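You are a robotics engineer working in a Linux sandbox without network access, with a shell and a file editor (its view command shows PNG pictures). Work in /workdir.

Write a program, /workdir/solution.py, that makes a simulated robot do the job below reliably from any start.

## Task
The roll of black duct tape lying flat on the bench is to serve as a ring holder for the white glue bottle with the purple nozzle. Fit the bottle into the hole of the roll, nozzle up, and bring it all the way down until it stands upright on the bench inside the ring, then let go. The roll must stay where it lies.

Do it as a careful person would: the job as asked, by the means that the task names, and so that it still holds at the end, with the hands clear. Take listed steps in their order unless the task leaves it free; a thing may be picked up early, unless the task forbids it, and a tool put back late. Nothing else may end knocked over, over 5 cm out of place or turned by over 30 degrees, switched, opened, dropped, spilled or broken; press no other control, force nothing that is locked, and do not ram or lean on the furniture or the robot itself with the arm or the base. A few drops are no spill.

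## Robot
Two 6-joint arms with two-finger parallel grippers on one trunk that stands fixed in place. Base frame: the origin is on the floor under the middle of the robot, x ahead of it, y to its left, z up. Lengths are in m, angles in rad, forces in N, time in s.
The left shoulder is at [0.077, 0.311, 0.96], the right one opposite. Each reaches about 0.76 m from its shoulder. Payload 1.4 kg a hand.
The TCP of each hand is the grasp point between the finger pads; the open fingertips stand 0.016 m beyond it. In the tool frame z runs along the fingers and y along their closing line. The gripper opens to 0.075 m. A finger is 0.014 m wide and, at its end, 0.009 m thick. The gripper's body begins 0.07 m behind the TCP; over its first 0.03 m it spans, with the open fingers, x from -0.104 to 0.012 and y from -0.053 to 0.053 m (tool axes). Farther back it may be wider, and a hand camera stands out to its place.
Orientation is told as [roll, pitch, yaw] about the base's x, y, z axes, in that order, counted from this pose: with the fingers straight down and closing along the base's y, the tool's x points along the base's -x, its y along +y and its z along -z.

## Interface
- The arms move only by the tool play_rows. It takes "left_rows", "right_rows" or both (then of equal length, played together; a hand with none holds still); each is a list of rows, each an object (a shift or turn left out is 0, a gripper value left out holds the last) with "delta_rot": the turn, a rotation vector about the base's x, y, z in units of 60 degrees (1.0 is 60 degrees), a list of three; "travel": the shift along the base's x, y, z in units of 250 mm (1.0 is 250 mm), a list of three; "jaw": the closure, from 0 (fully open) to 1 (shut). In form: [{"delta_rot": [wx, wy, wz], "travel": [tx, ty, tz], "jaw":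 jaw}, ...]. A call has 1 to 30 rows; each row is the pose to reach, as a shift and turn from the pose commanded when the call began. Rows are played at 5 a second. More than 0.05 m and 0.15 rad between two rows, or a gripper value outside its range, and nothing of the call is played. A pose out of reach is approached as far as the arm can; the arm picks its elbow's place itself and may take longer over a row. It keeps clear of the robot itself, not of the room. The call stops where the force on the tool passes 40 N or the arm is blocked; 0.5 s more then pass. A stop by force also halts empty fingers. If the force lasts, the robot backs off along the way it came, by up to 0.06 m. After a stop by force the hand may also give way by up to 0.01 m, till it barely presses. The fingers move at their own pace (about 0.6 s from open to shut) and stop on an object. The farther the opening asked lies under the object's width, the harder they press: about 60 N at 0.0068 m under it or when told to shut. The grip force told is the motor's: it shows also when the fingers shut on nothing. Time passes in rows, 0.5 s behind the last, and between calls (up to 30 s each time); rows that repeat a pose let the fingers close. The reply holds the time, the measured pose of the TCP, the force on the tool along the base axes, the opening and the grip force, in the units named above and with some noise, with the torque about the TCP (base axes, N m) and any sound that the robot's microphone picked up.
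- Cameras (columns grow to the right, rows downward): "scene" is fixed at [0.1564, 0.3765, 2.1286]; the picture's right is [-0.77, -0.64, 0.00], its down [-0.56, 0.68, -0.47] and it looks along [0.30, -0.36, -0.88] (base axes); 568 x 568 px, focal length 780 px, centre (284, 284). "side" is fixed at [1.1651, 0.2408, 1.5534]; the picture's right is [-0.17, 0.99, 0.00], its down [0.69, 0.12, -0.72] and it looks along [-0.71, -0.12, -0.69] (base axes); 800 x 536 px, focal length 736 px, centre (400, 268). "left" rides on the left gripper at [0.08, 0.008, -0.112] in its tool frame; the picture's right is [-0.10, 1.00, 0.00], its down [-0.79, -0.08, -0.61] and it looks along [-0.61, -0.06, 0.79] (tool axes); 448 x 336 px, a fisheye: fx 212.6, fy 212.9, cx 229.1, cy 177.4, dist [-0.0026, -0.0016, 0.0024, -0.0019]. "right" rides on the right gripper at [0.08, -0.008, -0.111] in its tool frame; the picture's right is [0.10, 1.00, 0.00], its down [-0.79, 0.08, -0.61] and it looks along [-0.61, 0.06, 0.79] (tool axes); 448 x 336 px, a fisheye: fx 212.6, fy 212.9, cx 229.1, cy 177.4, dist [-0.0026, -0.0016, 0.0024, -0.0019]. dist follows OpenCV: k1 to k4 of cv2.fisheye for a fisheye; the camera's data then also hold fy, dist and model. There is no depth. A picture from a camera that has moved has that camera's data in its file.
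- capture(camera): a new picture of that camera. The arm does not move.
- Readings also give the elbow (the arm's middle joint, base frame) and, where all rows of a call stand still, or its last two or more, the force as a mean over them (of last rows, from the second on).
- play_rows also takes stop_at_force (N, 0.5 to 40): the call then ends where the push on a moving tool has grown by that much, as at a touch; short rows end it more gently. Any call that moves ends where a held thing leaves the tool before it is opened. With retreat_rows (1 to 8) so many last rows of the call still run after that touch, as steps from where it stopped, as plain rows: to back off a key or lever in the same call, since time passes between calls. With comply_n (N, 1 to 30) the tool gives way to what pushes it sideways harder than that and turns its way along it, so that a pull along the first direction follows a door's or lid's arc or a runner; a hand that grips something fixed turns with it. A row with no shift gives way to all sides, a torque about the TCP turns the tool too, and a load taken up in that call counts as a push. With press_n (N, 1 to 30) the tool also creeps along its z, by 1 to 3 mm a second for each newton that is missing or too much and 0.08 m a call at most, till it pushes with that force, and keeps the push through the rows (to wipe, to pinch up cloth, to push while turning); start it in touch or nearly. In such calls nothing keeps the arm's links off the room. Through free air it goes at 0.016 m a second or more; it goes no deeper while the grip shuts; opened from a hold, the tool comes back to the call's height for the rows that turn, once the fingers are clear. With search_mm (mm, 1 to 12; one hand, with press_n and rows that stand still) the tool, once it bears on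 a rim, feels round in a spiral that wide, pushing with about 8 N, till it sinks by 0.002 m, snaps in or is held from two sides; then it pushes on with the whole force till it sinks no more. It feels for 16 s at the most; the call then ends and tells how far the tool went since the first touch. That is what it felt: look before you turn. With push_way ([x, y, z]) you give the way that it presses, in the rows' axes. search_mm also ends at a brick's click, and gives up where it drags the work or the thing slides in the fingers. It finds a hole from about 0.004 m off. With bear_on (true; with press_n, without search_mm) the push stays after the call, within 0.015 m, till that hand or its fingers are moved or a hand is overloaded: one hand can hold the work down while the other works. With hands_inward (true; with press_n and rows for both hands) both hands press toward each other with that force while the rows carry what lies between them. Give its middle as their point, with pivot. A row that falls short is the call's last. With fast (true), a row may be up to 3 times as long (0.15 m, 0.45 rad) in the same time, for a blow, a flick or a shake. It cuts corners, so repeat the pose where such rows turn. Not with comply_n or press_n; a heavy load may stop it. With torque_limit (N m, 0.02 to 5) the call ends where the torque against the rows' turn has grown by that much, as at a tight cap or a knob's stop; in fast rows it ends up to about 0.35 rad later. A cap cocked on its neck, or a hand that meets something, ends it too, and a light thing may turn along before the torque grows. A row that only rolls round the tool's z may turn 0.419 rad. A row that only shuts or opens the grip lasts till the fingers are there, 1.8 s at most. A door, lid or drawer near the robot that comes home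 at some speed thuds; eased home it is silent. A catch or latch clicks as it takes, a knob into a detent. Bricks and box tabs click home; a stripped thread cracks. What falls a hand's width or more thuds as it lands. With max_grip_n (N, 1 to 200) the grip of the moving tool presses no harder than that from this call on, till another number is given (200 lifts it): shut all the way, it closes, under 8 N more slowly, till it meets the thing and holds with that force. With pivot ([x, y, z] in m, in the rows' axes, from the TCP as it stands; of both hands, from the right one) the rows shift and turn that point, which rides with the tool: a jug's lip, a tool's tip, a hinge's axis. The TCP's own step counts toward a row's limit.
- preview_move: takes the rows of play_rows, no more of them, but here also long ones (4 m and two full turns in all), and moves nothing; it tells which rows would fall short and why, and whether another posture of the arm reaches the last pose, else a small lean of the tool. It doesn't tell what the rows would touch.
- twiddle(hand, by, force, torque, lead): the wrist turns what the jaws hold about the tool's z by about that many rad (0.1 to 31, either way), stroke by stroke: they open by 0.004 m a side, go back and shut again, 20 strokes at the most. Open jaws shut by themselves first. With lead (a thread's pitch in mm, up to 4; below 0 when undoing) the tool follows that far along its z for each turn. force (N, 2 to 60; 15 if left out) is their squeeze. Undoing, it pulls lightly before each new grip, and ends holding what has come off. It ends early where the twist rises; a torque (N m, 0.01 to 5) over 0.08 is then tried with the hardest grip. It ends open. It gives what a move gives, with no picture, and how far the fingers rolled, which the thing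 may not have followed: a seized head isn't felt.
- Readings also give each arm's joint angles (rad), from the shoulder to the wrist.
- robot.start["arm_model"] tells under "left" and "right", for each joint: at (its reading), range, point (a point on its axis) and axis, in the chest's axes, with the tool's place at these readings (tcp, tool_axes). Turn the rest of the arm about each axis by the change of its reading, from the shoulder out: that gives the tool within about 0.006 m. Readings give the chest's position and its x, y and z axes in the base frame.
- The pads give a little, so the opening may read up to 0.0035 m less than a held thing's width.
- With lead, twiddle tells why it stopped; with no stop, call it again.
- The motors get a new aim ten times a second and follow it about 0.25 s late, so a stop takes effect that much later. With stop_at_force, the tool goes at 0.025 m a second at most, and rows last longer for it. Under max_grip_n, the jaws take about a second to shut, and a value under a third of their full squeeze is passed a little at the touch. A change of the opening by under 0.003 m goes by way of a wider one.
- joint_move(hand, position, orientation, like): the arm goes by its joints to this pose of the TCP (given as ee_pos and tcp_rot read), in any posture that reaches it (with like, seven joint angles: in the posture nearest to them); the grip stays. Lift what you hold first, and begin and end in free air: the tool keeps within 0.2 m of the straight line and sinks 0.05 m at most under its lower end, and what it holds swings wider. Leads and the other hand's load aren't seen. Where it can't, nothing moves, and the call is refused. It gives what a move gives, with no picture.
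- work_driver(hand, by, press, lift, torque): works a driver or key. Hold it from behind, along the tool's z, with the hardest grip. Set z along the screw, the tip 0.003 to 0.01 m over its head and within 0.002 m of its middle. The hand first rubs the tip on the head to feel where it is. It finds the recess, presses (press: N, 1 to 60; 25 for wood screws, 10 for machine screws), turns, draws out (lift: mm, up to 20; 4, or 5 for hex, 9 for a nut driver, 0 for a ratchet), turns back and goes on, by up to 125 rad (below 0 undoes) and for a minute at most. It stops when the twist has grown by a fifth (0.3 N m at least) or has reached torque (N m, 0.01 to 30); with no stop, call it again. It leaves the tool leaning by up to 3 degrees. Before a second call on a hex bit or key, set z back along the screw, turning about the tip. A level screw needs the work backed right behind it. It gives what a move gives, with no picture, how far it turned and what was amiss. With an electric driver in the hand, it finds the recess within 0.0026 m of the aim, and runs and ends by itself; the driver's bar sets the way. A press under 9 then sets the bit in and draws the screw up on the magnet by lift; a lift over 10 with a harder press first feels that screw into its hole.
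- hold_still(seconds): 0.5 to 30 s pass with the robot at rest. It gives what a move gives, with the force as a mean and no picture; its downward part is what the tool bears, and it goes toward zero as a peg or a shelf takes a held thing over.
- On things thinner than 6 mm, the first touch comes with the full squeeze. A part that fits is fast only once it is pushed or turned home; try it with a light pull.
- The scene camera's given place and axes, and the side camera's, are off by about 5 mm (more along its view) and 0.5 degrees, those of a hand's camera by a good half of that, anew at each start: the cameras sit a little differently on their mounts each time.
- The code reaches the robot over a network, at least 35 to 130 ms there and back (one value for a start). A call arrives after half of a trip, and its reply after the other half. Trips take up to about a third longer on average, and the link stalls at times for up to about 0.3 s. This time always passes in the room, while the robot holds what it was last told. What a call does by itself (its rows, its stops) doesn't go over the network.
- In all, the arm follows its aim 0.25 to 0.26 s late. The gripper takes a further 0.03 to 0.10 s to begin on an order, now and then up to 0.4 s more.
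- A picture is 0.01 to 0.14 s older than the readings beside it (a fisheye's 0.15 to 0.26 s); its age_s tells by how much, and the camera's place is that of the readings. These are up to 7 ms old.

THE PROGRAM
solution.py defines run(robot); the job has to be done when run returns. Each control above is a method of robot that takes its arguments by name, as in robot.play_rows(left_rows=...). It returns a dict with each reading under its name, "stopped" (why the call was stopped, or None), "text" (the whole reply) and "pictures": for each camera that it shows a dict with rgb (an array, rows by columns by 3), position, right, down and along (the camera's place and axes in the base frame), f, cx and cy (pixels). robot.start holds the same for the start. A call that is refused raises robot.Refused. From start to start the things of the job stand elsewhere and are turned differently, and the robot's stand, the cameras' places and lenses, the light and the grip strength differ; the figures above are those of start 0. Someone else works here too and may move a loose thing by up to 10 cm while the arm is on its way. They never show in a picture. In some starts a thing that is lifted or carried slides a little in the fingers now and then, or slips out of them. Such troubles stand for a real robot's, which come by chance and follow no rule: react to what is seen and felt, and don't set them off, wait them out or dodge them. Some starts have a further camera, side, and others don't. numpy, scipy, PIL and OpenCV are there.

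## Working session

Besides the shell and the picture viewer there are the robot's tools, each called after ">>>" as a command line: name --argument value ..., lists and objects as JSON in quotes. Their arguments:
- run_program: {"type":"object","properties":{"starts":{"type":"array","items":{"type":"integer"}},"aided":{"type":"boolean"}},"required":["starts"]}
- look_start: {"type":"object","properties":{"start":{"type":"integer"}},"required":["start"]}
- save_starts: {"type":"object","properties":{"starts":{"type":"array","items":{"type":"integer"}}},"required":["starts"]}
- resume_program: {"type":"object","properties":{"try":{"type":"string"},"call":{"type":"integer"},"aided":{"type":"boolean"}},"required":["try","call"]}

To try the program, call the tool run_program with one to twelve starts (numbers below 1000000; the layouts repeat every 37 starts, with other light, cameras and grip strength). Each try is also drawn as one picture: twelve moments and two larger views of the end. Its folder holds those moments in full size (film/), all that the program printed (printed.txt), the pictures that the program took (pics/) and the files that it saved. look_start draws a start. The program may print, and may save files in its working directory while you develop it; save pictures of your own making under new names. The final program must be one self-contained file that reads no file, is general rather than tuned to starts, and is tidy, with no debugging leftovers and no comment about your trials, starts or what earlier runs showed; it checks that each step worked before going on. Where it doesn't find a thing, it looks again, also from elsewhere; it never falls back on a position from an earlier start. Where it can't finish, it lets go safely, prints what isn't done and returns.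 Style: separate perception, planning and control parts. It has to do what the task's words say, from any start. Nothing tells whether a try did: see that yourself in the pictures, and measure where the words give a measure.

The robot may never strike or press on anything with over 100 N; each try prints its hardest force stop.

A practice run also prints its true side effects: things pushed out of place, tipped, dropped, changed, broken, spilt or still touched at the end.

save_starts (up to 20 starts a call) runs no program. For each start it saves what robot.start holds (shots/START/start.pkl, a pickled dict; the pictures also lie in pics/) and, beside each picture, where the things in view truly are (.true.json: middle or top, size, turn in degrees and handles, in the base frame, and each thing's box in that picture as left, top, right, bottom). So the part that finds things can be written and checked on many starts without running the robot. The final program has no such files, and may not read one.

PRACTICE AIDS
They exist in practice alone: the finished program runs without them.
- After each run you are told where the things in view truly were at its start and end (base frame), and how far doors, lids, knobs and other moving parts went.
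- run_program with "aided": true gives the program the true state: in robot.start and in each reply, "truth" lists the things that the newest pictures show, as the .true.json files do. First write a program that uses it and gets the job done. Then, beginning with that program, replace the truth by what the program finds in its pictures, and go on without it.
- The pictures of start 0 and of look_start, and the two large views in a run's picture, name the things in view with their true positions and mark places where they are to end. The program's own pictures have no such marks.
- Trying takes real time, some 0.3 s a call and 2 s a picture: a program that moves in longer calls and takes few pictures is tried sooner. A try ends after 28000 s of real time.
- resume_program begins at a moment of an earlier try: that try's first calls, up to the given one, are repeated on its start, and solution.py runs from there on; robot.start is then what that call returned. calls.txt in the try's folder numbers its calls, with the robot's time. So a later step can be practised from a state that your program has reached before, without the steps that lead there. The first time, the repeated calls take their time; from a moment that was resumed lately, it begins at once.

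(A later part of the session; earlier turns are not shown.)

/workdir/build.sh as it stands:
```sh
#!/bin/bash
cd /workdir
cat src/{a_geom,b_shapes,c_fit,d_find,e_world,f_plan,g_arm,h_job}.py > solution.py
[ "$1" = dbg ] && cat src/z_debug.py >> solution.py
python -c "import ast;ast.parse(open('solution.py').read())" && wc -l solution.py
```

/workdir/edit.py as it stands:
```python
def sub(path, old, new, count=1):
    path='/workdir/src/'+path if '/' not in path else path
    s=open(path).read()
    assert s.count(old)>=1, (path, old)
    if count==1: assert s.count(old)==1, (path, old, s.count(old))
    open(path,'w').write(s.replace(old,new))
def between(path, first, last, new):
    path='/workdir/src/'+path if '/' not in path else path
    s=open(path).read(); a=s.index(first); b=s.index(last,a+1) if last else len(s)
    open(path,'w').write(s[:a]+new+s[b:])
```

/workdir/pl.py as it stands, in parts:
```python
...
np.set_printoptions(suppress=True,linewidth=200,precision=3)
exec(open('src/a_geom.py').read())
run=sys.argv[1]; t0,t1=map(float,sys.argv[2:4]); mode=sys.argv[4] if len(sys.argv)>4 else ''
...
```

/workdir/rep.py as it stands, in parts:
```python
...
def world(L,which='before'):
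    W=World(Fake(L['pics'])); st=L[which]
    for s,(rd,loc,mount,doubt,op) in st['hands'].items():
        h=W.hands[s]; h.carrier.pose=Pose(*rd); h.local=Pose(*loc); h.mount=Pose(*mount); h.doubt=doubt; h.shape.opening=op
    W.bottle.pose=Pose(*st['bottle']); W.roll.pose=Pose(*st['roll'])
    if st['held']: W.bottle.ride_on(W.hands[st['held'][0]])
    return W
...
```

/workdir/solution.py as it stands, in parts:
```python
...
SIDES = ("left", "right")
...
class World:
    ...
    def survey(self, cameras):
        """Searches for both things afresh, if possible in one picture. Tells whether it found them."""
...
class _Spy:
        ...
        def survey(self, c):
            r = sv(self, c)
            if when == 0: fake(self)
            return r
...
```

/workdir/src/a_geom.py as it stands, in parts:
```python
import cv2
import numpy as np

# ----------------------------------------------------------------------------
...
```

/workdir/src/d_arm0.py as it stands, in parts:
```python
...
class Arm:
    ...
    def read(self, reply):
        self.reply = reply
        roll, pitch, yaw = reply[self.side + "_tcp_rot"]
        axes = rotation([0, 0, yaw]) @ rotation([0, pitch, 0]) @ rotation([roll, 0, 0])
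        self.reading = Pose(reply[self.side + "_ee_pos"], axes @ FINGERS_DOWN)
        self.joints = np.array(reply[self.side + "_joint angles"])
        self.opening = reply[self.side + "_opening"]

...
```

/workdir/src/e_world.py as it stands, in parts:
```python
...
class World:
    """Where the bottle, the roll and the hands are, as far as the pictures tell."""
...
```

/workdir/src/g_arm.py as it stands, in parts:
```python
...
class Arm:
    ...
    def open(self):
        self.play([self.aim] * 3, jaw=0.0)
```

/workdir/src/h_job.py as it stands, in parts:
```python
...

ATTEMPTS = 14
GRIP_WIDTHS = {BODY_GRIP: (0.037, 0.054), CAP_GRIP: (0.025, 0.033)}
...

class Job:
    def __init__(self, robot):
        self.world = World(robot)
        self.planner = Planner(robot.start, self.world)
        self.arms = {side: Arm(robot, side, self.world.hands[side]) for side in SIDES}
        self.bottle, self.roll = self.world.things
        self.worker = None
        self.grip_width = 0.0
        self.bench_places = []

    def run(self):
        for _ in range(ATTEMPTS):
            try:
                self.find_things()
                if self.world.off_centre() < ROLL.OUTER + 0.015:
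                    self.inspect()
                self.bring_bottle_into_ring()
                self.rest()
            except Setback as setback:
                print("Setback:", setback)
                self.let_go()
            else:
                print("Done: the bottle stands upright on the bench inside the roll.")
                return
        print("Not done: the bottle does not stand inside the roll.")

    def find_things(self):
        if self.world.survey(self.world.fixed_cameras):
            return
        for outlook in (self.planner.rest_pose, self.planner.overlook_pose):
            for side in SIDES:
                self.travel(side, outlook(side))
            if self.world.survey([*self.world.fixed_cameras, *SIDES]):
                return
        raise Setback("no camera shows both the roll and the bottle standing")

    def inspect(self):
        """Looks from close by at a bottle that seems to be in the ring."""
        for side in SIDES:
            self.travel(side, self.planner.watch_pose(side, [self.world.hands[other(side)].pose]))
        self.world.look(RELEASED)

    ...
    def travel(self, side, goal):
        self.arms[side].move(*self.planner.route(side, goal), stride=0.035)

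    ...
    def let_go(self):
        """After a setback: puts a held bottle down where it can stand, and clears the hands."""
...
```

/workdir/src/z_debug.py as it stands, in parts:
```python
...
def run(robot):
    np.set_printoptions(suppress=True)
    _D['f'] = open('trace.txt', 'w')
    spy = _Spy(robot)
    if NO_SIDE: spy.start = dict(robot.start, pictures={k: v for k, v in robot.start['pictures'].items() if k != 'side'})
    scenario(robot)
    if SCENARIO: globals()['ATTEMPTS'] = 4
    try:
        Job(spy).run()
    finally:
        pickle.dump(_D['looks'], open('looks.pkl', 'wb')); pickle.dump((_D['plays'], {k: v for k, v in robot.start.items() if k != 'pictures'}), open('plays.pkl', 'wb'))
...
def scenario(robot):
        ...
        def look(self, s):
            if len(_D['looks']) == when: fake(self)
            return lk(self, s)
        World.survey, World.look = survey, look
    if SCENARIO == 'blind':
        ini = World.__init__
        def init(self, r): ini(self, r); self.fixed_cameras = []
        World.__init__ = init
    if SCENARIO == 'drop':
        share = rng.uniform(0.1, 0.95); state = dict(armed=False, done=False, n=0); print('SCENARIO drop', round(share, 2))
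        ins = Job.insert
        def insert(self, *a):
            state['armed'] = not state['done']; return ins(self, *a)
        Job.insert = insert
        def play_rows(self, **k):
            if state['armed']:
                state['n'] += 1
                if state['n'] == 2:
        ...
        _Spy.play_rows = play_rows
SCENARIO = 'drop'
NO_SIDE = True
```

>>> run_program --starts '[56,58,49,53,42,47]' --aided true

```text
start 56: the program ran to its end; ended at 201 s after 94 calls; force stops 0; side effects: none; picture: runs/020_start56/film.png
truly, at the start (base frame, m): glue bottle middle [0.582, 0.086, 0.887], turned -56.0 degrees; strand board bench top middle [1.067, -0.4, 0.791], turned -90.0 degrees; duct tape roll middle [0.6, -0.094, 0.825], turned -52.0 degrees; pliers handle middle [0.654, -0.27, 0.809], turned to 0.0 degrees (shut 0.0, open 28.0); pliers middle [0.68, -0.273, 0.808], turned -121.0 degrees
truly, at the end (base frame, m): glue bottle middle [0.579, 0.041, 0.887], turned -35.0 degrees; strand board bench top middle [1.067, -0.4, 0.791], turned -90.0 degrees; duct tape roll middle [0.6, -0.094, 0.825], turned -52.0 degrees; oil dish middle [0.205, -0.575, 0.82], turned -90.0 degrees; paint brush middle [0.36, -0.63, 0.808], turned 94.0 degrees; pencil middle [0.425, -0.605, 0.804], turned -98.0 degrees; seam roller middle [0.619, -0.451, 0.812], turned -122.0 degrees; beeswax block middle [0.275, -0.69, 0.811], turned -78.0 degrees; roller wheel middle [0.658, -0.389, 0.816], turned to -0.2 degrees (shut 0.0, open 360.0); pliers handle middle [0.654, -0.27, 0.809], turned to 0.0 degrees (shut 0.0, open 28.0); pliers middle [0.68, -0.273, 0.808], turned -121.0 degrees; eraser middle [0.475, -0.68, 0.806], turned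 -65.0 degrees
truly, parts that move: pliers handle turns from 0 (shut) to 28 (open) degrees: 0 at the start, 0 to 0 on the way, 0 at the end; roller wheel turns from 0 (shut) to 360 (open) degrees: -0.2 at the start, -0.2 to -0.2 on the way, -0.2 at the end; tape release button slides from 0 (shut) to 3 (open) mm: -0 at the start, -0 to -0 on the way, -0 at the end
SCENARIO drop 0.65
left h0.084 dip25 -53>-36
Setback: the grip closed from 0.041 m to 0.033 m
left h0.084 dip25 -43>-36
Setback: the grip closed from 0.043 m to 0.033 m
left h0.084 dip25 -34>-36
Setback: the grip closed from 0.043 m to 0.039 m
left h0.084 dip25 -37>-36
Setback: the grip closed from 0.041 m to 0.029 m
Not done: the bottle does not stand inside the roll.

start 58: the program ran to its end; ended at 171 s after 91 calls; force stops 0; side effects: none; picture: runs/020_start58/film.png
truly, at the start (base frame, m): glue bottle middle [0.623, 0.141, 0.887], turned -156.0 degrees; strand board bench top middle [1.067, -0.4, 0.791], turned -90.0 degrees; duct tape roll middle [0.683, -0.059, 0.825], turned -52.0 degrees
truly, at the end (base frame, m): glue bottle middle [0.687, -0.057, 0.887], turned -167.0 degrees; strand board bench top middle [1.067, -0.4, 0.791], turned -90.0 degrees; duct tape roll middle [0.684, -0.059, 0.825], turned -52.0 degrees; oil dish middle [0.205, -0.575, 0.82], turned -90.0 degrees; paint brush middle [0.36, -0.63, 0.808], turned 94.0 degrees; pencil middle [0.425, -0.605, 0.804], turned -98.0 degrees; beeswax block middle [0.275, -0.69, 0.811], turned -78.0 degrees; seam roller middle [0.619, -0.451, 0.812], turned -122.0 degrees; roller wheel middle [0.658, -0.389, 0.816], turned to -0.2 degrees (shut 0.0, open 360.0); eraser middle [0.475, -0.68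, 0.806], turned -65.0 degrees; pliers handle middle [0.654, -0.27, 0.809], turned to 0.0 degrees (shut 0.0, open 28.0); pliers middle [0.68, -0.273, 0.808], turned -121.0 degrees
truly, parts that move: pliers handle turns from 0 (shut) to 28 (open) degrees: 0 at the start, 0 to 0 on the way, 0 at the end; roller wheel turns from 0 (shut) to 360 (open) degrees: -0.2 at the start, -0.2 to -0.2 on the way, -0.2 at the end
SCENARIO drop 0.85
right h0.084 dip20 38>21
Setback: the grip closed from 0.044 m to 0.031 m
right h0.084 dip20 19>21
Done: the bottle stands upright on the bench inside the roll.

start 49: the program ran to its end; ended at 175 s after 84 calls; force stops 0; side effects: none; picture: runs/020_start49/film.png
truly, at the start (base frame, m): glue bottle middle [0.614, -0.019, 0.887], turned -120.0 degrees; strand board bench top middle [1.067, -0.45, 0.791], turned -90.0 degrees; duct tape roll middle [0.655, -0.142, 0.825], turned -52.0 degrees; pliers handle middle [0.654, -0.32, 0.809], turned to 0.0 degrees (shut 0.0, open 28.0)
truly, at the end (base frame, m): glue bottle middle [0.659, -0.141, 0.887], turned -163.0 degrees; strand board bench top middle [1.067, -0.45, 0.791], turned -90.0 degrees; duct tape roll middle [0.655, -0.142, 0.825], turned -52.0 degrees; oil dish middle [0.205, -0.625, 0.82], turned -90.0 degrees; pencil middle [0.425, -0.655, 0.804], turned -98.0 degrees; paint brush middle [0.36, -0.68, 0.808], turned 94.0 degrees; seam roller middle [0.619, -0.501, 0.812], turned -122.0 degrees; pliers handle middle [0.654, -0.32, 0.809], turned to 0.0 degrees (shut 0.0, open 28.0); roller wheel middle [0.658, -0.439, 0.816], turned to -0.2 degrees (shut 0.0, open 360.0); pliers middle [0.68, -0.323, 0.808], turned -121.0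 degrees; beeswax block middle [0.275, -0.74, 0.811], turned -78.0 degrees
truly, parts that move: pliers handle turns from 0 (shut) to 28 (open) degrees: 0 at the start, 0 to 0 on the way, 0 at the end; roller wheel turns from 0 (shut) to 360 (open) degrees: -0.2 at the start, -0.2 to -0.2 on the way, -0.2 at the end
SCENARIO drop 0.81
right h0.084 dip25 47>25
Setback: the grip closed from 0.043 m to 0.029 m
right h0.084 dip25 34>15
Done: the bottle stands upright on the bench inside the roll.

start 53: the program ran to its end; ended at 173 s after 74 calls; force stops 0; side effects: glue was dropped, not set down; picture: runs/020_start53/film.png
truly, at the start (base frame, m): glue bottle middle [0.615, 0.118, 0.887], turned -168.0 degrees; strand board bench top middle [1.017, -0.35, 0.791], turned -90.0 degrees; duct tape roll middle [0.594, -0.043, 0.825], turned -52.0 degrees; pliers handle middle [0.604, -0.22, 0.809], turned to 0.0 degrees (shut 0.0, open 28.0); pliers middle [0.63, -0.223, 0.808], turned -121.0 degrees
truly, at the end (base frame, m): glue bottle middle [0.613, -0.145, 0.821], turned 117.0 degrees; strand board bench top middle [1.017, -0.35, 0.791], turned -90.0 degrees; duct tape roll middle [0.598, -0.043, 0.825], turned -53.0 degrees; oil dish middle [0.155, -0.525, 0.82], turned -90.0 degrees; pencil middle [0.375, -0.555, 0.804], turned -98.0 degrees; paint brush middle [0.31, -0.58, 0.808], turned 94.0 degrees; seam roller middle [0.569, -0.401, 0.812], turned -122.0 degrees; beeswax block middle [0.225, -0.64, 0.811], turned -78.0 degrees; eraser middle [0.425, -0.63, 0.806], turned -65.0 degrees; roller wheel middle [0.608, -0.339, 0.816], turned to -0.2 degrees (shut 0.0, open 360.0); pliers handle middle [0.604, -0.223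, 0.809], turned to -0.0 degrees (shut 0.0, open 28.0); pliers middle [0.63, -0.23, 0.808], turned -126.0 degrees; tape measure middle [0.623, -0.509, 0.817], turned -21.0 degrees; tape release button middle [0.646, -0.482, 0.817], slid to -0.0 (shut 0.0, open 0.003)
truly, parts that move: pliers handle turns from 0 (shut) to 28 (open) degrees: 0 at the start, 0 to 0 on the way, -0 at the end; roller wheel turns from 0 (shut) to 360 (open) degrees: -0.2 at the start, -0.2 to -0.2 on the way, -0.2 at the end; tape release button slides from 0 (shut) to 3 (open) mm: -0 at the start, -0 to -0 on the way, -0 at the end; measuring tape slides from 0 (shut) to 50 (open) mm: 44 at the start, 44 to 44 on the way, 44 at the end; spray bottle trigger turns from 0 (shut) to 20 (open) degrees: -0 at the start, -0 to -0 on the way, -0 at the end
SCENARIO drop 0.76
left h0.084 dip25 2>-22
Setback: the grip closed from 0.042 m to 0.001 m
Setback: no camera shows both the roll and the bottle standing
Setback: no camera shows both the roll and the bottle standing
Setback: no camera shows both the roll and the bottle standing
Not done: the bottle does not stand inside the roll.

start 42: the program ran to its end; ended at 118 s after 72 calls; force stops 0; side effects: none; picture: runs/020_start42/film.png
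truly, at the start (base frame, m): glue bottle middle [0.543, -0.026, 0.887], turned -17.0 degrees; strand board bench top middle [1.017, -0.45, 0.791], turned -90.0 degrees; duct tape roll middle [0.585, -0.141, 0.825], turned -52.0 degrees; pliers handle middle [0.604, -0.32, 0.809], turned to 0.0 degrees (shut 0.0, open 28.0); pliers middle [0.63, -0.323, 0.808], turned -121.0 degrees; roller wheel middle [0.608, -0.439, 0.816], turned to -0.2 degrees (shut 0.0, open 360.0); seam roller middle [0.569, -0.501, 0.812], turned -122.0 degrees
truly, at the end (base frame, m): glue bottle middle [0.584, -0.142, 0.887], turned -40.0 degrees; strand board bench top middle [1.017, -0.45, 0.791], turned -90.0 degrees; duct tape roll middle [0.585, -0.141, 0.825], turned -52.0 degrees; seam roller middle [0.569, -0.501, 0.812], turned -122.0 degrees; pliers handle middle [0.604, -0.32, 0.809], turned to 0.0 degrees (shut 0.0, open 28.0); roller wheel middle [0.608, -0.439, 0.816], turned to -0.2 degrees (shut 0.0, open 360.0); pencil middle [0.375, -0.655, 0.804], turned -98.0 degrees; oil dish middle [0.155, -0.625, 0.82], turned -90.0 degrees; paint brush middle [0.31, -0.68, 0.808], turned 94.0 degrees; pliers middle [0.63, -0.323, 0.808], turned -121.0 degrees
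truly, parts that move: pliers handle turns from 0 (shut) to 28 (open) degrees: 0 at the start, 0 to 0 on the way, 0 at the end; roller wheel turns from 0 (shut) to 360 (open) degrees: -0.2 at the start, -0.2 to -0.2 on the way, -0.2 at the end; tape release button slides from 0 (shut) to 3 (open) mm: -0 at the start, -0 to -0 on the way, -0 at the end
SCENARIO drop 0.32
left h0.084 dip25 -24>-40
Setback: the grip closed from 0.041 m to 0.000 m
left h0.084 dip25 -45>-40
Done: the bottle stands upright on the bench inside the roll.

start 47: the program ran to its end; ended at 179 s after 89 calls; force stops 0; side effects: none; picture: runs/020_start47/film.png
truly, at the start (base frame, m): glue bottle middle [0.575, 0.25, 0.887], turned 24.0 degrees; strand board bench top middle [1.017, -0.35, 0.791], turned -90.0 degrees; duct tape roll middle [0.604, -0.043, 0.825], turned -52.0 degrees; pliers handle middle [0.604, -0.22, 0.809], turned to 0.0 degrees (shut 0.0, open 28.0); pliers middle [0.63, -0.223, 0.808], turned -121.0 degrees
truly, at the end (base frame, m): glue bottle middle [0.603, -0.042, 0.887], turned -34.0 degrees; strand board bench top middle [1.017, -0.35, 0.791], turned -90.0 degrees; duct tape roll middle [0.604, -0.043, 0.825], turned -52.0 degrees; oil dish middle [0.155, -0.525, 0.82], turned -90.0 degrees; pencil middle [0.375, -0.555, 0.804], turned -98.0 degrees; paint brush middle [0.31, -0.58, 0.808], turned 94.0 degrees; seam roller middle [0.569, -0.401, 0.812], turned -122.0 degrees; eraser middle [0.425, -0.63, 0.806], turned -65.0 degrees; roller wheel middle [0.608, -0.339, 0.816], turned to -0.2 degrees (shut 0.0, open 360.0); pliers handle middle [0.604, -0.22, 0.809], turned to 0.0 degrees (shut 0.0, open 28.0); tape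 measure middle [0.623, -0.509, 0.817], turned -21.0 degrees; pliers middle [0.63, -0.223, 0.808], turned -121.0 degrees; tape release button middle [0.646, -0.482, 0.817], slid to -0.0 (shut 0.0, open 0.003); sponge middle [0.31, -0.75, 0.816]
truly, parts that move: pliers handle turns from 0 (shut) to 28 (open) degrees: 0 at the start, 0 to 0 on the way, 0 at the end; roller wheel turns from 0 (shut) to 360 (open) degrees: -0.2 at the start, -0.2 to -0.2 on the way, -0.2 at the end; tape release button slides from 0 (shut) to 3 (open) mm: -0 at the start, -0 to -0 on the way, -0 at the end; measuring tape slides from 0 (shut) to 50 (open) mm: 44 at the start, 44 to 44 on the way, 44 at the end
SCENARIO drop 0.52
left h0.084 dip25 14>-22
Setback: the grip closed from 0.043 m to 0.030 m
left h0.084 dip25 -25>-32
Done: the bottle stands upright on the bench inside the roll.
```

```bash
cd /workdir && cat slips.py; cut -c1-150 runs/020_start56/trace.txt | grep -v -E 'follow_moves|anchor|find_things' | sed -E 's/ [0-9.-]+\/[0-9]+ [0-9.-]+\/[0-9]+ [0-9.-]+\/[0-9]+ [0-9.-]+\/[0-9]+//' | cut -c1-110
```

```text
import sys,glob,pickle,numpy as np,collections
ev=[]; lifts=0; cross=0; runs=0; bad=set()
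for run in sorted(glob.glob('runs/0*')):
    try: P,S=pickle.load(open(run+'/plays.pkl','rb'))
    except Exception: continue
    if not P or 'tr' not in P[0]: continue
    runs+=1; w=None; prev=None
    for p in P:
        b,r=p['tr']
        if p['jaw']==1.0 and p['opening']>0.02: w=p['opening']; t0=p['t']; side=p['side']; lifts+=1; prev=p; continue
        if p['jaw']==0.0: w=None
        if w is None or p['side']!=side or not(b and r and prev['tr'][0]): continue
        d0=np.hypot(*(np.array(prev['tr'][0]['centre'])-r['centre'])[:2]); z0=prev['tr'][0]['centre'][2]-0.887
        if abs(p['opening']-w)>0.0025:
            out=p['opening']<0.0375 if w>0.036 else True
            ev.append((run[5:],'OUT' if out else 'turn','body' if w>.036 else 'cap',round(prev['t']-t0,1),round(p['t']-t0,1),round(1000*d0),round(1000*z0),round(1000*p['opening']))); w=None
            if out: bad.add(run)
        prev=p
print(runs,'runs',lifts,'lifts; runs with slip-out',len(bad))
for e in ev:
    if e[1]=='OUT': print(*e)
print('turns',[(e[3],e[4]) for e in ev if e[1]=='turn'])
   0.0    true [0.582, 0.086, 0.887] -56.0 0 [0.6, -0.094, 0.825] op [0.0749, 0.0748]
   0.0 do_transfer left h0.084 dip25 -53>-36
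   8.1 pick_up 
  12.5 look0 off [-15.8 181.2   0.1] err [2.2 1.2 0.6] yaw -0 tilt 0.0/0  l:d1.00 16.8mm 2.6 r:d1.00 13.9mm 3.
  21.6 look1 off [-14.6 183.5  -0.1] err [3.4 3.6 0.4] yaw -0 tilt 0.1/0  l:d0.50 5.2mm 1.4 r:d0.10 0.2mm 0.1
  25.2 look2 off [-13.2 186.1  -0.8] err [ 4.6  6.1 -0.3] yaw -1 tilt 0.1/0  l:d0.35 0.9mm 0.8 r:d0.10 0.3mm 0
  31.1  ! pick_up the grip closed from 0.041 m to 0.033 m
  31.1    true [0.581, 0.086, 0.888] -51.0 3 [0.6, -0.094, 0.825] op [0.0327, 0.0748]
  31.1  ! do_transfer the grip closed from 0.041 m to 0.033 m
  31.1 let_go 
  31.1 put_down_safely 
  31.1 look3 off [-18.1 184.4  -0.7] err [ 4.9  5.7 -1.3] yaw -1 tilt 2.7/3  l:d0.40 1.5mm 0.4 r:d0.10 0.1mm 0
  31.1    true [0.581, 0.086, 0.888] -51.0 3 [0.6, -0.094, 0.825] op [0.0327, 0.0748]
  41.6 release 
  46.0    true [0.578, 0.084, 0.887] -51.0 0 [0.6, -0.094, 0.825] op [0.0751, 0.0748]
  51.5    true [0.578, 0.084, 0.887] -51.0 0 [0.6, -0.094, 0.825] op [0.0751, 0.0748]
  51.5 do_transfer left h0.084 dip25 -43>-36
  58.2 pick_up 
  61.0 look4 off [-20.7 177.9   0.1] err [ 1.3 -0.1  0.6] yaw 0 tilt 0.0/0  l:d1.00 18.6mm 3.4 r:d1.00 14.1mm 
  69.8 look5 off [-19.8 180.5  -0. ] err [2.1 2.6 0.5] yaw -0 tilt 0.1/0  l:d0.53 5.9mm 1.4 r:d0.10 0.3mm 0.1
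  73.4 look6 off [-18.5 183.   -0.6] err [ 3.3  5.  -0.1] yaw -1 tilt 0.1/0  l:d0.35 0.9mm 1.0 r:d0.10 0.4mm 0
  80.0 look7 off [-16.3 184.8   9.1] err [ 3.2 11.4 -4.5] yaw -2 tilt 2.8/1  l:d0.33 7.7mm 2.9 r:d0.10 0.1mm 0
  80.0    true [0.577, 0.082, 0.901] -50.0 1 [0.6, -0.094, 0.825] op [0.0426, 0.0748]
  83.4  ! do_transfer the grip closed from 0.043 m to 0.033 m
  83.4 let_go 
  83.4 put_down_safely 
  83.4 look8 off [-18.  170.5  -2.3] err [ 2.7  5.5 -2.8] yaw -1 tilt 1.6/1  l:d0.23 7.2mm 2.6 r:d0.10 0.4mm 0
  83.4    true [0.578, 0.069, 0.888] -44.0 1 [0.6, -0.094, 0.825] op [0.0328, 0.0748]
  92.9 release 
  97.3    true [0.579, 0.071, 0.887] -44.0 0 [0.6, -0.094, 0.825] op [0.075, 0.0748]
 102.8    true [0.579, 0.071, 0.887] -44.0 0 [0.6, -0.094, 0.825] op [0.075, 0.0748]
 102.8 do_transfer left h0.084 dip25 -34>-36
 108.8 pick_up 
 111.6 look9 off [-21.2 166.4   0. ] err [-0.2  1.4  0.5] yaw 1 tilt 0.0/0  l:d1.00 18.7mm 4.3 r:d1.00 15.1mm 
 120.5 look10 off [-20.2 168.5  -0. ] err [0.7 3.6 0.5] yaw -0 tilt 0.1/0  l:d0.53 5.7mm 1.4 r:d0.10 0.2mm 0.1
 124.2 look11 off [-19.4 170.1  -0.9] err [ 1.4  5.1 -0.4] yaw -1 tilt 0.1/0  l:d0.33 0.6mm 0.6 r:d0.10 0.2mm 
 129.7 look12 off [-22.  166.9  11.6] err [1.7 3.9 0. ] yaw -0 tilt 0.8/0  l:d0.29 2.2mm 0.9 r:d0.10 0.1mm 0.1
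 129.7    true [0.577, 0.068, 0.899] -42.0 0 [0.6, -0.094, 0.825] op [0.0425, 0.0748]
 132.9  ! do_transfer the grip closed from 0.043 m to 0.039 m
 132.9 let_go 
 132.9 put_down_safely 
 132.9 look13 off [-19.9 143.4  -0.6] err [ 1.8  2.1 -1.1] yaw -1 tilt 0.5/1  l:d0.22 2.7mm 0.3 r:d0.10 0.3mm 
 132.9    true [0.579, 0.047, 0.888] -37.0 1 [0.6, -0.094, 0.825] op [0.0393, 0.0748]
 141.2 release 
 145.9    true [0.579, 0.046, 0.887] -37.0 0 [0.6, -0.094, 0.825] op [0.0751, 0.0748]
 151.6    true [0.579, 0.046, 0.887] -37.0 0 [0.6, -0.094, 0.825] op [0.0751, 0.0748]
 151.6 do_transfer left h0.084 dip25 -37>-36
 158.4 pick_up 
 161.5 look14 off [-21.3 141.   -0.1] err [-0.4  1.   0.4] yaw 174 tilt 0.0/0  l:d1.00 18.7mm 4.5 r:d1.00 16.2
 170.1 look15 off [-21.1 142.1  -0.2] err [-0.1  2.1  0.3] yaw 172 tilt 0.0/0  l:d0.54 7.0mm 2.4 r:d0.10 0.2mm
 173.7 look16 off [-20.5 144.3  -1.2] err [ 0.5  4.2 -0.7] yaw 169 tilt 0.0/0  l:d0.35 1.2mm 1.5 r:d0.10 0.2mm
 179.4  ! pick_up the grip closed from 0.041 m to 0.029 m
 179.4    true [0.576, 0.044, 0.888] -36.0 2 [0.6, -0.094, 0.825] op [0.029, 0.0748]
 179.4  ! do_transfer the grip closed from 0.041 m to 0.029 m
 179.4 let_go 
 179.4 put_down_safely 
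 179.4 look17 off [ -4.7 120.5   1.1] err [14.6 -9.7  0.1] yaw 172 tilt 5.9/2  l:d0.42 10.6mm 3.2 r:d0.10 0.2m
 179.4 set_down 
 191.1    true [0.584, 0.036, 0.889] -35.0 5 [0.6, -0.094, 0.825] op [0.029, 0.0748]
 191.1    true [0.584, 0.036, 0.889] -35.0 5 [0.6, -0.094, 0.825] op [0.029, 0.0748]
 191.1 release 
 195.5    true [0.579, 0.041, 0.887] -35.0 0 [0.6, -0.094, 0.825] op [0.075, 0.0748]
```

```bash
cd /workdir && python slips.py | tail -n 32; python - <<'EOF'
import pickle,glob,numpy as np
rows=[]
for run in sorted(glob.glob('runs/01[3-9]*')+glob.glob('runs/02*')):
    try: P,S=pickle.load(open(run+'/plays.pkl','rb'))
    except Exception: continue
    ff=[p['ff'] for p in P if p['jaw']==1.0 and p['opening']>0.02]
    pr=open(run+'/printed.txt').read()
    if ff: rows.append((round(np.mean(ff),1),run[5:],pr.count('the grip closed')))
print([(float(a),b[:3]+'_'+b[9:],c) for a,b,c in sorted(rows)])
EOF
```

```text
72 runs 133 lifts; runs with slip-out 22
012_start0 OUT body 6.7 10.4 95 16 4
012_start0 OUT body 0.0 2.6 95 1 29
012_start0 OUT cap 5.9 9.2 99 7 0
012_start6 OUT cap 0.0 2.7 138 1 0
012_start9 OUT cap 0.0 2.3 318 1 12
012_start9 OUT cap 0.0 2.3 318 1 0
012_start9 OUT body 0.0 2.5 96 1 29
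014_start54 OUT cap 4.4 6.5 194 9 13
015_start59 OUT body 4.7 8.0 96 16 8
015_start59 OUT body 0.0 2.5 93 1 36
015_start61 OUT body 4.6 6.7 132 8 30
016_start76 OUT body 6.5 10.1 149 15 29
018_start42 OUT body 12.6 17.4 100 70 0
018_start44 OUT body 20.1 23.7 105 71 0
018_start49 OUT body 15.4 19.5 99 70 30
018_start53 OUT body 14.6 18.3 102 69 15
018_start55 OUT body 14.3 18.1 99 69 0
018_start56 OUT body 4.5 6.6 156 17 33
018_start56 OUT body 8.4 11.8 98 69 31
018_start57 OUT body 14.0 19.1 101 68 0
018_start58 OUT body 17.4 21.1 96 66 31
019_start41 OUT cap 0.0 2.5 282 1 11
020_start42 OUT body 13.2 17.0 97 70 0
020_start47 OUT body 23.7 27.5 99 70 30
020_start49 OUT body 15.1 19.0 98 69 29
020_start53 OUT body 14.6 18.7 100 69 0
020_start56 OUT body 0.0 2.3 178 1 33
020_start56 OUT body 1.8 5.2 177 14 33
020_start56 OUT body 0.0 2.3 140 1 29
020_start58 OUT body 18.0 21.7 98 66 31
turns [(5.6, 7.2), (0.0, 2.3), (22.2, 26.2), (2.1, 5.5), (0.0, 2.2), (7.9, 10.1), (2.0, 5.2)]
[(31.8, '019_38', 0), (32.3, '015_38', 0), (33.0, '016_82', 0), (33.4, '014_45', 0), (33.5, '015_46', 0), (33.6, '014_54', 1), (33.8, '014_52', 0), (34.4, '015_60', 0), (34.6, '014_47', 0), (34.6, '019_41', 1), (34.7, '016_84', 0), (34.7, '017_62', 0), (34.8, '013_0', 0), (34.8, '014_41', 0), (34.8, '014_51', 0), (34.8, '015_58', 0), (34.8, '016_62', 0), (34.8, '016_85', 0), (34.9, '017_84', 0), (34.9, '018_58', 1), (35.0, '019_45', 0), (35.0, '020_47', 1), (35.1, '013_37', 0), (35.1, '017_85', 0), (35.1, '019_60', 0), (35.2, '020_58', 1), (35.4, '018_49', 1), (35.5, '015_59', 4), (35.6, '014_49', 0), (35.8, '015_40', 0), (35.8, '016_64', 0), (36.0, '017_86', 0), (36.0, '017_89', 0), (36.0, '018_55', 1), (36.0, '020_49', 1), (36.1, '014_53', 0), (36.2, '016_86', 0), (36.2, '018_53', 1), (36.3, '014_48',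 0), (36.4, '015_55', 0), (36.6, '014_44', 0), (37.0, '015_61', 1), (37.5, '016_79', 0), (38.0, '020_56', 4), (38.2, '015_57', 0), (38.2, '018_44', 1), (38.3, '018_56', 2), (38.4, '016_81', 1), (38.4, '017_81', 0), (38.5, '015_56', 0), (38.7, '017_88', 0), (38.8, '014_39', 0), (38.8, '020_53', 1), (39.0, '018_57', 1), (39.1, '015_43', 0), (39.2, '019_57', 0), (39.8, '017_87', 0), (39.9, '016_76', 3), (40.0, '018_42', 1), (40.4, '015_50', 0), (40.4, '020_42', 1), (40.5, '014_42', 0), (40.8, '019_50', 0), (41.0, '016_63', 0)]
```

```bash
cd /workdir && python - <<'EOF'
from edit import *
sub('h_job.py','''class Job:
    def __init__''','''class Lost(Setback):
    """No search finds the things."""


class Job:
    """Does the task step by step; after a setback it lets go, looks afresh and tries again."""

    def __init__''')
sub('h_job.py','''                self.let_go()
            else:''','''                self.let_go()
                if isinstance(setback, Lost):
                    break
            else:''')
between('h_job.py','    def find_things(self):','    def inspect(self):','''    def find_things(self):
        """Searches with the fixed cameras, and failing that with the hands' cameras too, from two places."""
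        if self.world.survey(self.world.fixed_cameras):
            return
        for outlook in 2 * [self.planner.rest_pose, self.planner.overlook_pose]:
            for side in SIDES:
                self.travel(side, outlook(side))
            if self.world.survey([*self.world.fixed_cameras, *SIDES]):
                return
        raise Lost("the cameras do not show both the roll and the bottle standing on the bench")

''')
sub('h_job.py','ATTEMPTS = 14','ATTEMPTS = 16')
sub('a_geom.py','''import cv2
import numpy as np
''','''"""Stands the glue bottle in the hole of the duct tape roll.

Perception fits solid models of the bottle and the roll to the edges in the pictures. The same fit
tells where the hands truly are, for their motors read some degrees off.
Planning chooses an arm and a grip. Where the bottle's flat sides face the wrong way, it is first
turned by its cap.
Control has one hand carry the bottle while the other hand's camera watches from the side, and it
checks each step by the pictures and by the opening of the fingers.
"""

import cv2
import numpy as np
''')
EOF
./build.sh; awk 'length>120 {print FILENAME": "FNR": "length}' solution.py; python -m pyflakes solution.py 2>&1 | head; python - <<'EOF'
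import re,ast
s=open('/workdir/solution.py').read(); t=ast.parse(s)
names=set()
for n in ast.walk(t):
    if isinstance(n,(ast.FunctionDef,ast.ClassDef)): names.add(n.name)
    if isinstance(n,ast.Name) and isinstance(n.ctx,ast.Store): names.add(n.id)
    if isinstance(n,ast.Attribute) and isinstance(n.ctx,ast.Store): names.add(n.attr)
print([n for n in names if len(re.findall(r'\b'+n+r'\b',s))<2])
loads={n.attr for n in ast.walk(t) if isinstance(n,ast.Attribute) and isinstance(n.ctx,ast.Load)}
print({n.attr for n in ast.walk(t) if isinstance(n,ast.Attribute) and isinstance(n.ctx,ast.Store)}-loads)
EOF
```

```text
1367 solution.py
python3.13: No module named pyflakes
['__matmul__']
set()
```

```bash
cd /workdir && python - <<'EOF'
from edit import *
sub('z_debug.py',"""    if SCENARIO == 'drop':
        share""","""    if SCENARIO == 'side':
        ini = World.__init__
        def init(self, r): ini(self, r); print(self.fixed_cameras); self.fixed_cameras = self.fixed_cameras[1:]
        World.__init__ = init
    if SCENARIO == 'drop':
        share""")
sub('z_debug.py',"SCENARIO = 'drop'\n","SCENARIO = 'side'\n")
sub('z_debug.py',"NO_SIDE = True","NO_SIDE = False")
sub('z_debug.py',"    if SCENARIO: globals()['ATTEMPTS'] = 4\n","")
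EOF
./build.sh dbg
```

```text
1518 solution.py
```

>>> run_program --starts '[74,75,77,78,80,83]' --aided true

```text
start 74: the program ran to its end; ended at 122 s after 81 calls; force stops 0; side effects: none; picture: runs/021_start74/film.png
truly, at the start (base frame, m): glue bottle middle [0.666, 0.082, 0.887], turned 83.0 degrees; strand board bench top middle [1.067, -0.45, 0.791], turned -90.0 degrees; duct tape roll middle [0.706, -0.068, 0.825], turned -52.0 degrees; pliers handle middle [0.654, -0.32, 0.809], turned to 0.0 degrees (shut 0.0, open 28.0)
truly, at the end (base frame, m): glue bottle middle [0.709, -0.067, 0.887], turned 21.0 degrees; strand board bench top middle [1.067, -0.45, 0.791], turned -90.0 degrees; duct tape roll middle [0.706, -0.068, 0.825], turned -52.0 degrees; oil dish middle [0.205, -0.625, 0.82], turned -90.0 degrees; pencil middle [0.425, -0.655, 0.804], turned -98.0 degrees; paint brush middle [0.36, -0.68, 0.808], turned 94.0 degrees; pliers handle middle [0.654, -0.32, 0.809], turned to 0.0 degrees (shut 0.0, open 28.0); seam roller middle [0.619, -0.501, 0.812], turned -122.0 degrees; roller wheel middle [0.658, -0.439, 0.816], turned to -0.2 degrees (shut 0.0, open 360.0); pliers middle [0.68, -0.323, 0.808], turned -121.0 degrees
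truly, parts that move: pliers handle turns from 0 (shut) to 28 (open) degrees: 0 at the start, 0 to 0 on the way, 0 at the end; roller wheel turns from 0 (shut) to 360 (open) degrees: -0.2 at the start, -0.2 to -0.2 on the way, -0.2 at the end
['scene', 'side']
left h0.141 dip15 10>-44
right h0.084 dip20 27>19
Done: the bottle stands upright on the bench inside the roll.

start 75: the program ran to its end; ended at 68 s after 44 calls; force stops 0; side effects: none; picture: runs/021_start75/film.png
truly, at the start (base frame, m): glue bottle middle [0.749, -0.083, 0.887], turned -173.0 degrees; strand board bench top middle [1.067, -0.45, 0.791], turned -90.0 degrees; duct tape roll middle [0.627, -0.107, 0.825], turned -52.0 degrees; pliers handle middle [0.654, -0.32, 0.809], turned to 0.0 degrees (shut 0.0, open 28.0)
truly, at the end (base frame, m): glue bottle middle [0.629, -0.109, 0.887], turned -173.0 degrees; strand board bench top middle [1.067, -0.45, 0.791], turned -90.0 degrees; duct tape roll middle [0.627, -0.107, 0.825], turned -52.0 degrees; oil dish middle [0.205, -0.625, 0.82], turned -90.0 degrees; pencil middle [0.425, -0.655, 0.804], turned -98.0 degrees; paint brush middle [0.36, -0.68, 0.808], turned 94.0 degrees; seam roller middle [0.619, -0.501, 0.812], turned -122.0 degrees; pliers handle middle [0.654, -0.32, 0.809], turned to 0.0 degrees (shut 0.0, open 28.0); roller wheel middle [0.658, -0.439, 0.816], turned to -0.2 degrees (shut 0.0, open 360.0); pliers middle [0.68, -0.323, 0.808], turned -121.0 degrees
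truly, parts that move: pliers handle turns from 0 (shut) to 28 (open) degrees: 0 at the start, 0 to 0 on the way, 0 at the end; roller wheel turns from 0 (shut) to 360 (open) degrees: -0.2 at the start, -0.2 to -0.2 on the way, -0.2 at the end
['scene', 'side']
right h0.141 dip15 17>19
Done: the bottle stands upright on the bench inside the roll.

start 77: the program ran to its end; ended at 84 s after 48 calls; force stops 0; side effects: none; picture: runs/021_start77/film.png
truly, at the start (base frame, m): glue bottle middle [0.631, 0.09, 0.887], turned 99.0 degrees; strand board bench top middle [1.117, -0.4, 0.791], turned -90.0 degrees; duct tape roll middle [0.679, -0.06, 0.825], turned -52.0 degrees
truly, at the end (base frame, m): glue bottle middle [0.68, -0.06, 0.887], turned 139.0 degrees; strand board bench top middle [1.117, -0.4, 0.791], turned -90.0 degrees; duct tape roll middle [0.679, -0.06, 0.825], turned -52.0 degrees; paint brush middle [0.41, -0.63, 0.808], turned 94.0 degrees; pencil middle [0.475, -0.605, 0.804], turned -98.0 degrees; seam roller middle [0.669, -0.451, 0.812], turned -122.0 degrees
truly, parts that move: pliers handle turns from 0 (shut) to 28 (open) degrees: 0 at the start, 0 to 0 on the way, 0 at the end; roller wheel turns from 0 (shut) to 360 (open) degrees: -0.2 at the start, -0.2 to -0.2 on the way, -0.2 at the end; tape release button slides from 0 (shut) to 3 (open) mm: -0 at the start, -0 to -0 on the way, -0 at the end
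['scene', 'side']
left h0.084 dip20 -71>-30
Done: the bottle stands upright on the bench inside the roll.

start 78: the program ran to its end; ended at 123 s after 81 calls; force stops 0; side effects: none; picture: runs/021_start78/film.png
truly, at the start (base frame, m): glue bottle middle [0.56, 0.21, 0.887], turned -109.0 degrees; strand board bench top middle [1.017, -0.4, 0.791], turned -90.0 degrees; duct tape roll middle [0.594, -0.08, 0.825], turned -52.0 degrees; pliers handle middle [0.604, -0.27, 0.809], turned to 0.0 degrees (shut 0.0, open 28.0)
truly, at the end (base frame, m): glue bottle middle [0.596, -0.079, 0.887], turned -155.0 degrees; strand board bench top middle [1.017, -0.4, 0.791], turned -90.0 degrees; duct tape roll middle [0.594, -0.08, 0.825], turned -52.0 degrees; oil dish middle [0.155, -0.575, 0.82], turned -90.0 degrees; pencil middle [0.375, -0.605, 0.804], turned -98.0 degrees; paint brush middle [0.31, -0.63, 0.808], turned 94.0 degrees; seam roller middle [0.57, -0.451, 0.812], turned -122.0 degrees; roller wheel middle [0.609, -0.388, 0.816], turned to -0.2 degrees (shut 0.0, open 360.0); pliers handle middle [0.604, -0.27, 0.809], turned to 0.0 degrees (shut 0.0, open 28.0); pliers middle [0.63, -0.273, 0.808], turned -120.0 degrees; beeswax block middle [0.225, -0.69, 0.811], turned -78.0 degrees; eraser middle [0.425, -0.68, 0.806], turned -65.0 degrees; tape measure middle [0.623, -0.558, 0.817], turned -21.0 degrees
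truly, parts that move: pliers handle turns from 0 (shut) to 28 (open) degrees: 0 at the start, 0 to 0 on the way, 0 at the end; roller wheel turns from 0 (shut) to 360 (open) degrees: -0.2 at the start, -0.2 to -0.2 on the way, -0.2 at the end; tape release button slides from 0 (shut) to 3 (open) mm: -0 at the start, -0 to -0 on the way, -0 at the end
['scene', 'side']
left h0.141 dip25 -1>-27
right h0.084 dip25 40>21
Done: the bottle stands upright on the bench inside the roll.

start 80: the program ran to its end; ended at 137 s after 69 calls; force stops 0; side effects: none; picture: runs/021_start80/film.png
truly, at the start (base frame, m): glue bottle middle [0.71, 0.019, 0.887], turned 110.0 degrees; strand board bench top middle [1.067, -0.4, 0.791], turned -90.0 degrees; duct tape roll middle [0.641, -0.101, 0.825], turned -52.0 degrees; pliers handle middle [0.654, -0.27, 0.809], turned to 0.0 degrees (shut 0.0, open 28.0); oil dish middle [0.205, -0.575, 0.82], turned -90.0 degrees
truly, at the end (base frame, m): glue bottle middle [0.643, -0.104, 0.887], turned 136.0 degrees; strand board bench top middle [1.067, -0.4, 0.791], turned -90.0 degrees; duct tape roll middle [0.641, -0.101, 0.825], turned -52.0 degrees; oil dish middle [0.205, -0.575, 0.82], turned -90.0 degrees; paint brush middle [0.36, -0.63, 0.808], turned 94.0 degrees; pencil middle [0.425, -0.605, 0.804], turned -98.0 degrees; seam roller middle [0.619, -0.451, 0.812], turned -122.0 degrees; beeswax block middle [0.275, -0.69, 0.811], turned -78.0 degrees; roller wheel middle [0.658, -0.389, 0.816], turned to -0.2 degrees (shut 0.0, open 360.0); pliers handle middle [0.654, -0.27, 0.809], turned to 0.0 degrees (shut 0.0, open 28.0); eraser middle [0.475, -0.68, 0.806], turned -65.0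 degrees; pliers middle [0.68, -0.273, 0.808], turned -121.0 degrees
truly, parts that move: pliers handle turns from 0 (shut) to 28 (open) degrees: 0 at the start, 0 to 0 on the way, 0 at the end; roller wheel turns from 0 (shut) to 360 (open) degrees: -0.2 at the start, -0.2 to -0.2 on the way, -0.2 at the end; tape release button slides from 0 (shut) to 3 (open) mm: -0 at the start, -0 to -0 on the way, -0 at the end
['scene', 'side']
left h0.084 dip20 -44>-35
Setback: the grip closed from 0.049 m to 0.043 m
left h0.084 dip20 -37>-35
Done: the bottle stands upright on the bench inside the roll.

start 83: the program ran to its end; ended at 328 s after 163 calls; force stops 0; side effects: none; picture: runs/021_start83/film.png
truly, at the start (base frame, m): glue bottle middle [0.686, 0.209, 0.887], turned 156.0 degrees; strand board bench top middle [1.067, -0.4, 0.791], turned -90.0 degrees; duct tape roll middle [0.683, -0.109, 0.825], turned -52.0 degrees; pliers handle middle [0.654, -0.27, 0.809], turned to 0.0 degrees (shut 0.0, open 28.0)
truly, at the end (base frame, m): glue bottle middle [0.691, -0.148, 0.887], turned -165.0 degrees; strand board bench top middle [1.067, -0.4, 0.791], turned -90.0 degrees; duct tape roll middle [0.689, -0.148, 0.825], turned -45.0 degrees; oil dish middle [0.205, -0.575, 0.82], turned -90.0 degrees; paint brush middle [0.36, -0.63, 0.808], turned 94.0 degrees; pencil middle [0.425, -0.605, 0.804], turned -98.0 degrees; seam roller middle [0.619, -0.451, 0.812], turned -122.0 degrees; beeswax block middle [0.275, -0.69, 0.811], turned -78.0 degrees; roller wheel middle [0.658, -0.389, 0.816], turned to -0.2 degrees (shut 0.0, open 360.0); pliers handle middle [0.654, -0.27, 0.809], turned to 0.0 degrees (shut 0.0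, open 28.0); eraser middle [0.475, -0.68, 0.806], turned -65.0 degrees; pliers middle [0.68, -0.273, 0.808], turned -121.0 degrees
truly, parts that move: pliers handle turns from 0 (shut) to 28 (open) degrees: 0 at the start, 0 to 0 on the way, 0 at the end; roller wheel turns from 0 (shut) to 360 (open) degrees: -0.2 at the start, -0.2 to -0.2 on the way, -0.2 at the end; tape release button slides from 0 (shut) to 3 (open) mm: -0 at the start, -0 to -0 on the way, -0 at the end; measuring tape slides from 0 (shut) to 50 (open) mm: 44 at the start, 44 to 50 on the way, 50 at the end
['scene', 'side']
left h0.141 dip15 -48>-6
Setback: the grip closed from 0.029 m to 0.010 m
left h0.141 dip15 -48>-6
Setback: the grip closed from 0.029 m to 0.013 m
left h0.141 dip15 -48>-6
right h0.084 dip25 25>17
Setback: the roll does not show where it was expected
While letting go: the roll does not show where it was expected
right h0.084 dip20 15>13
Done: the bottle stands upright on the bench inside the roll.
```

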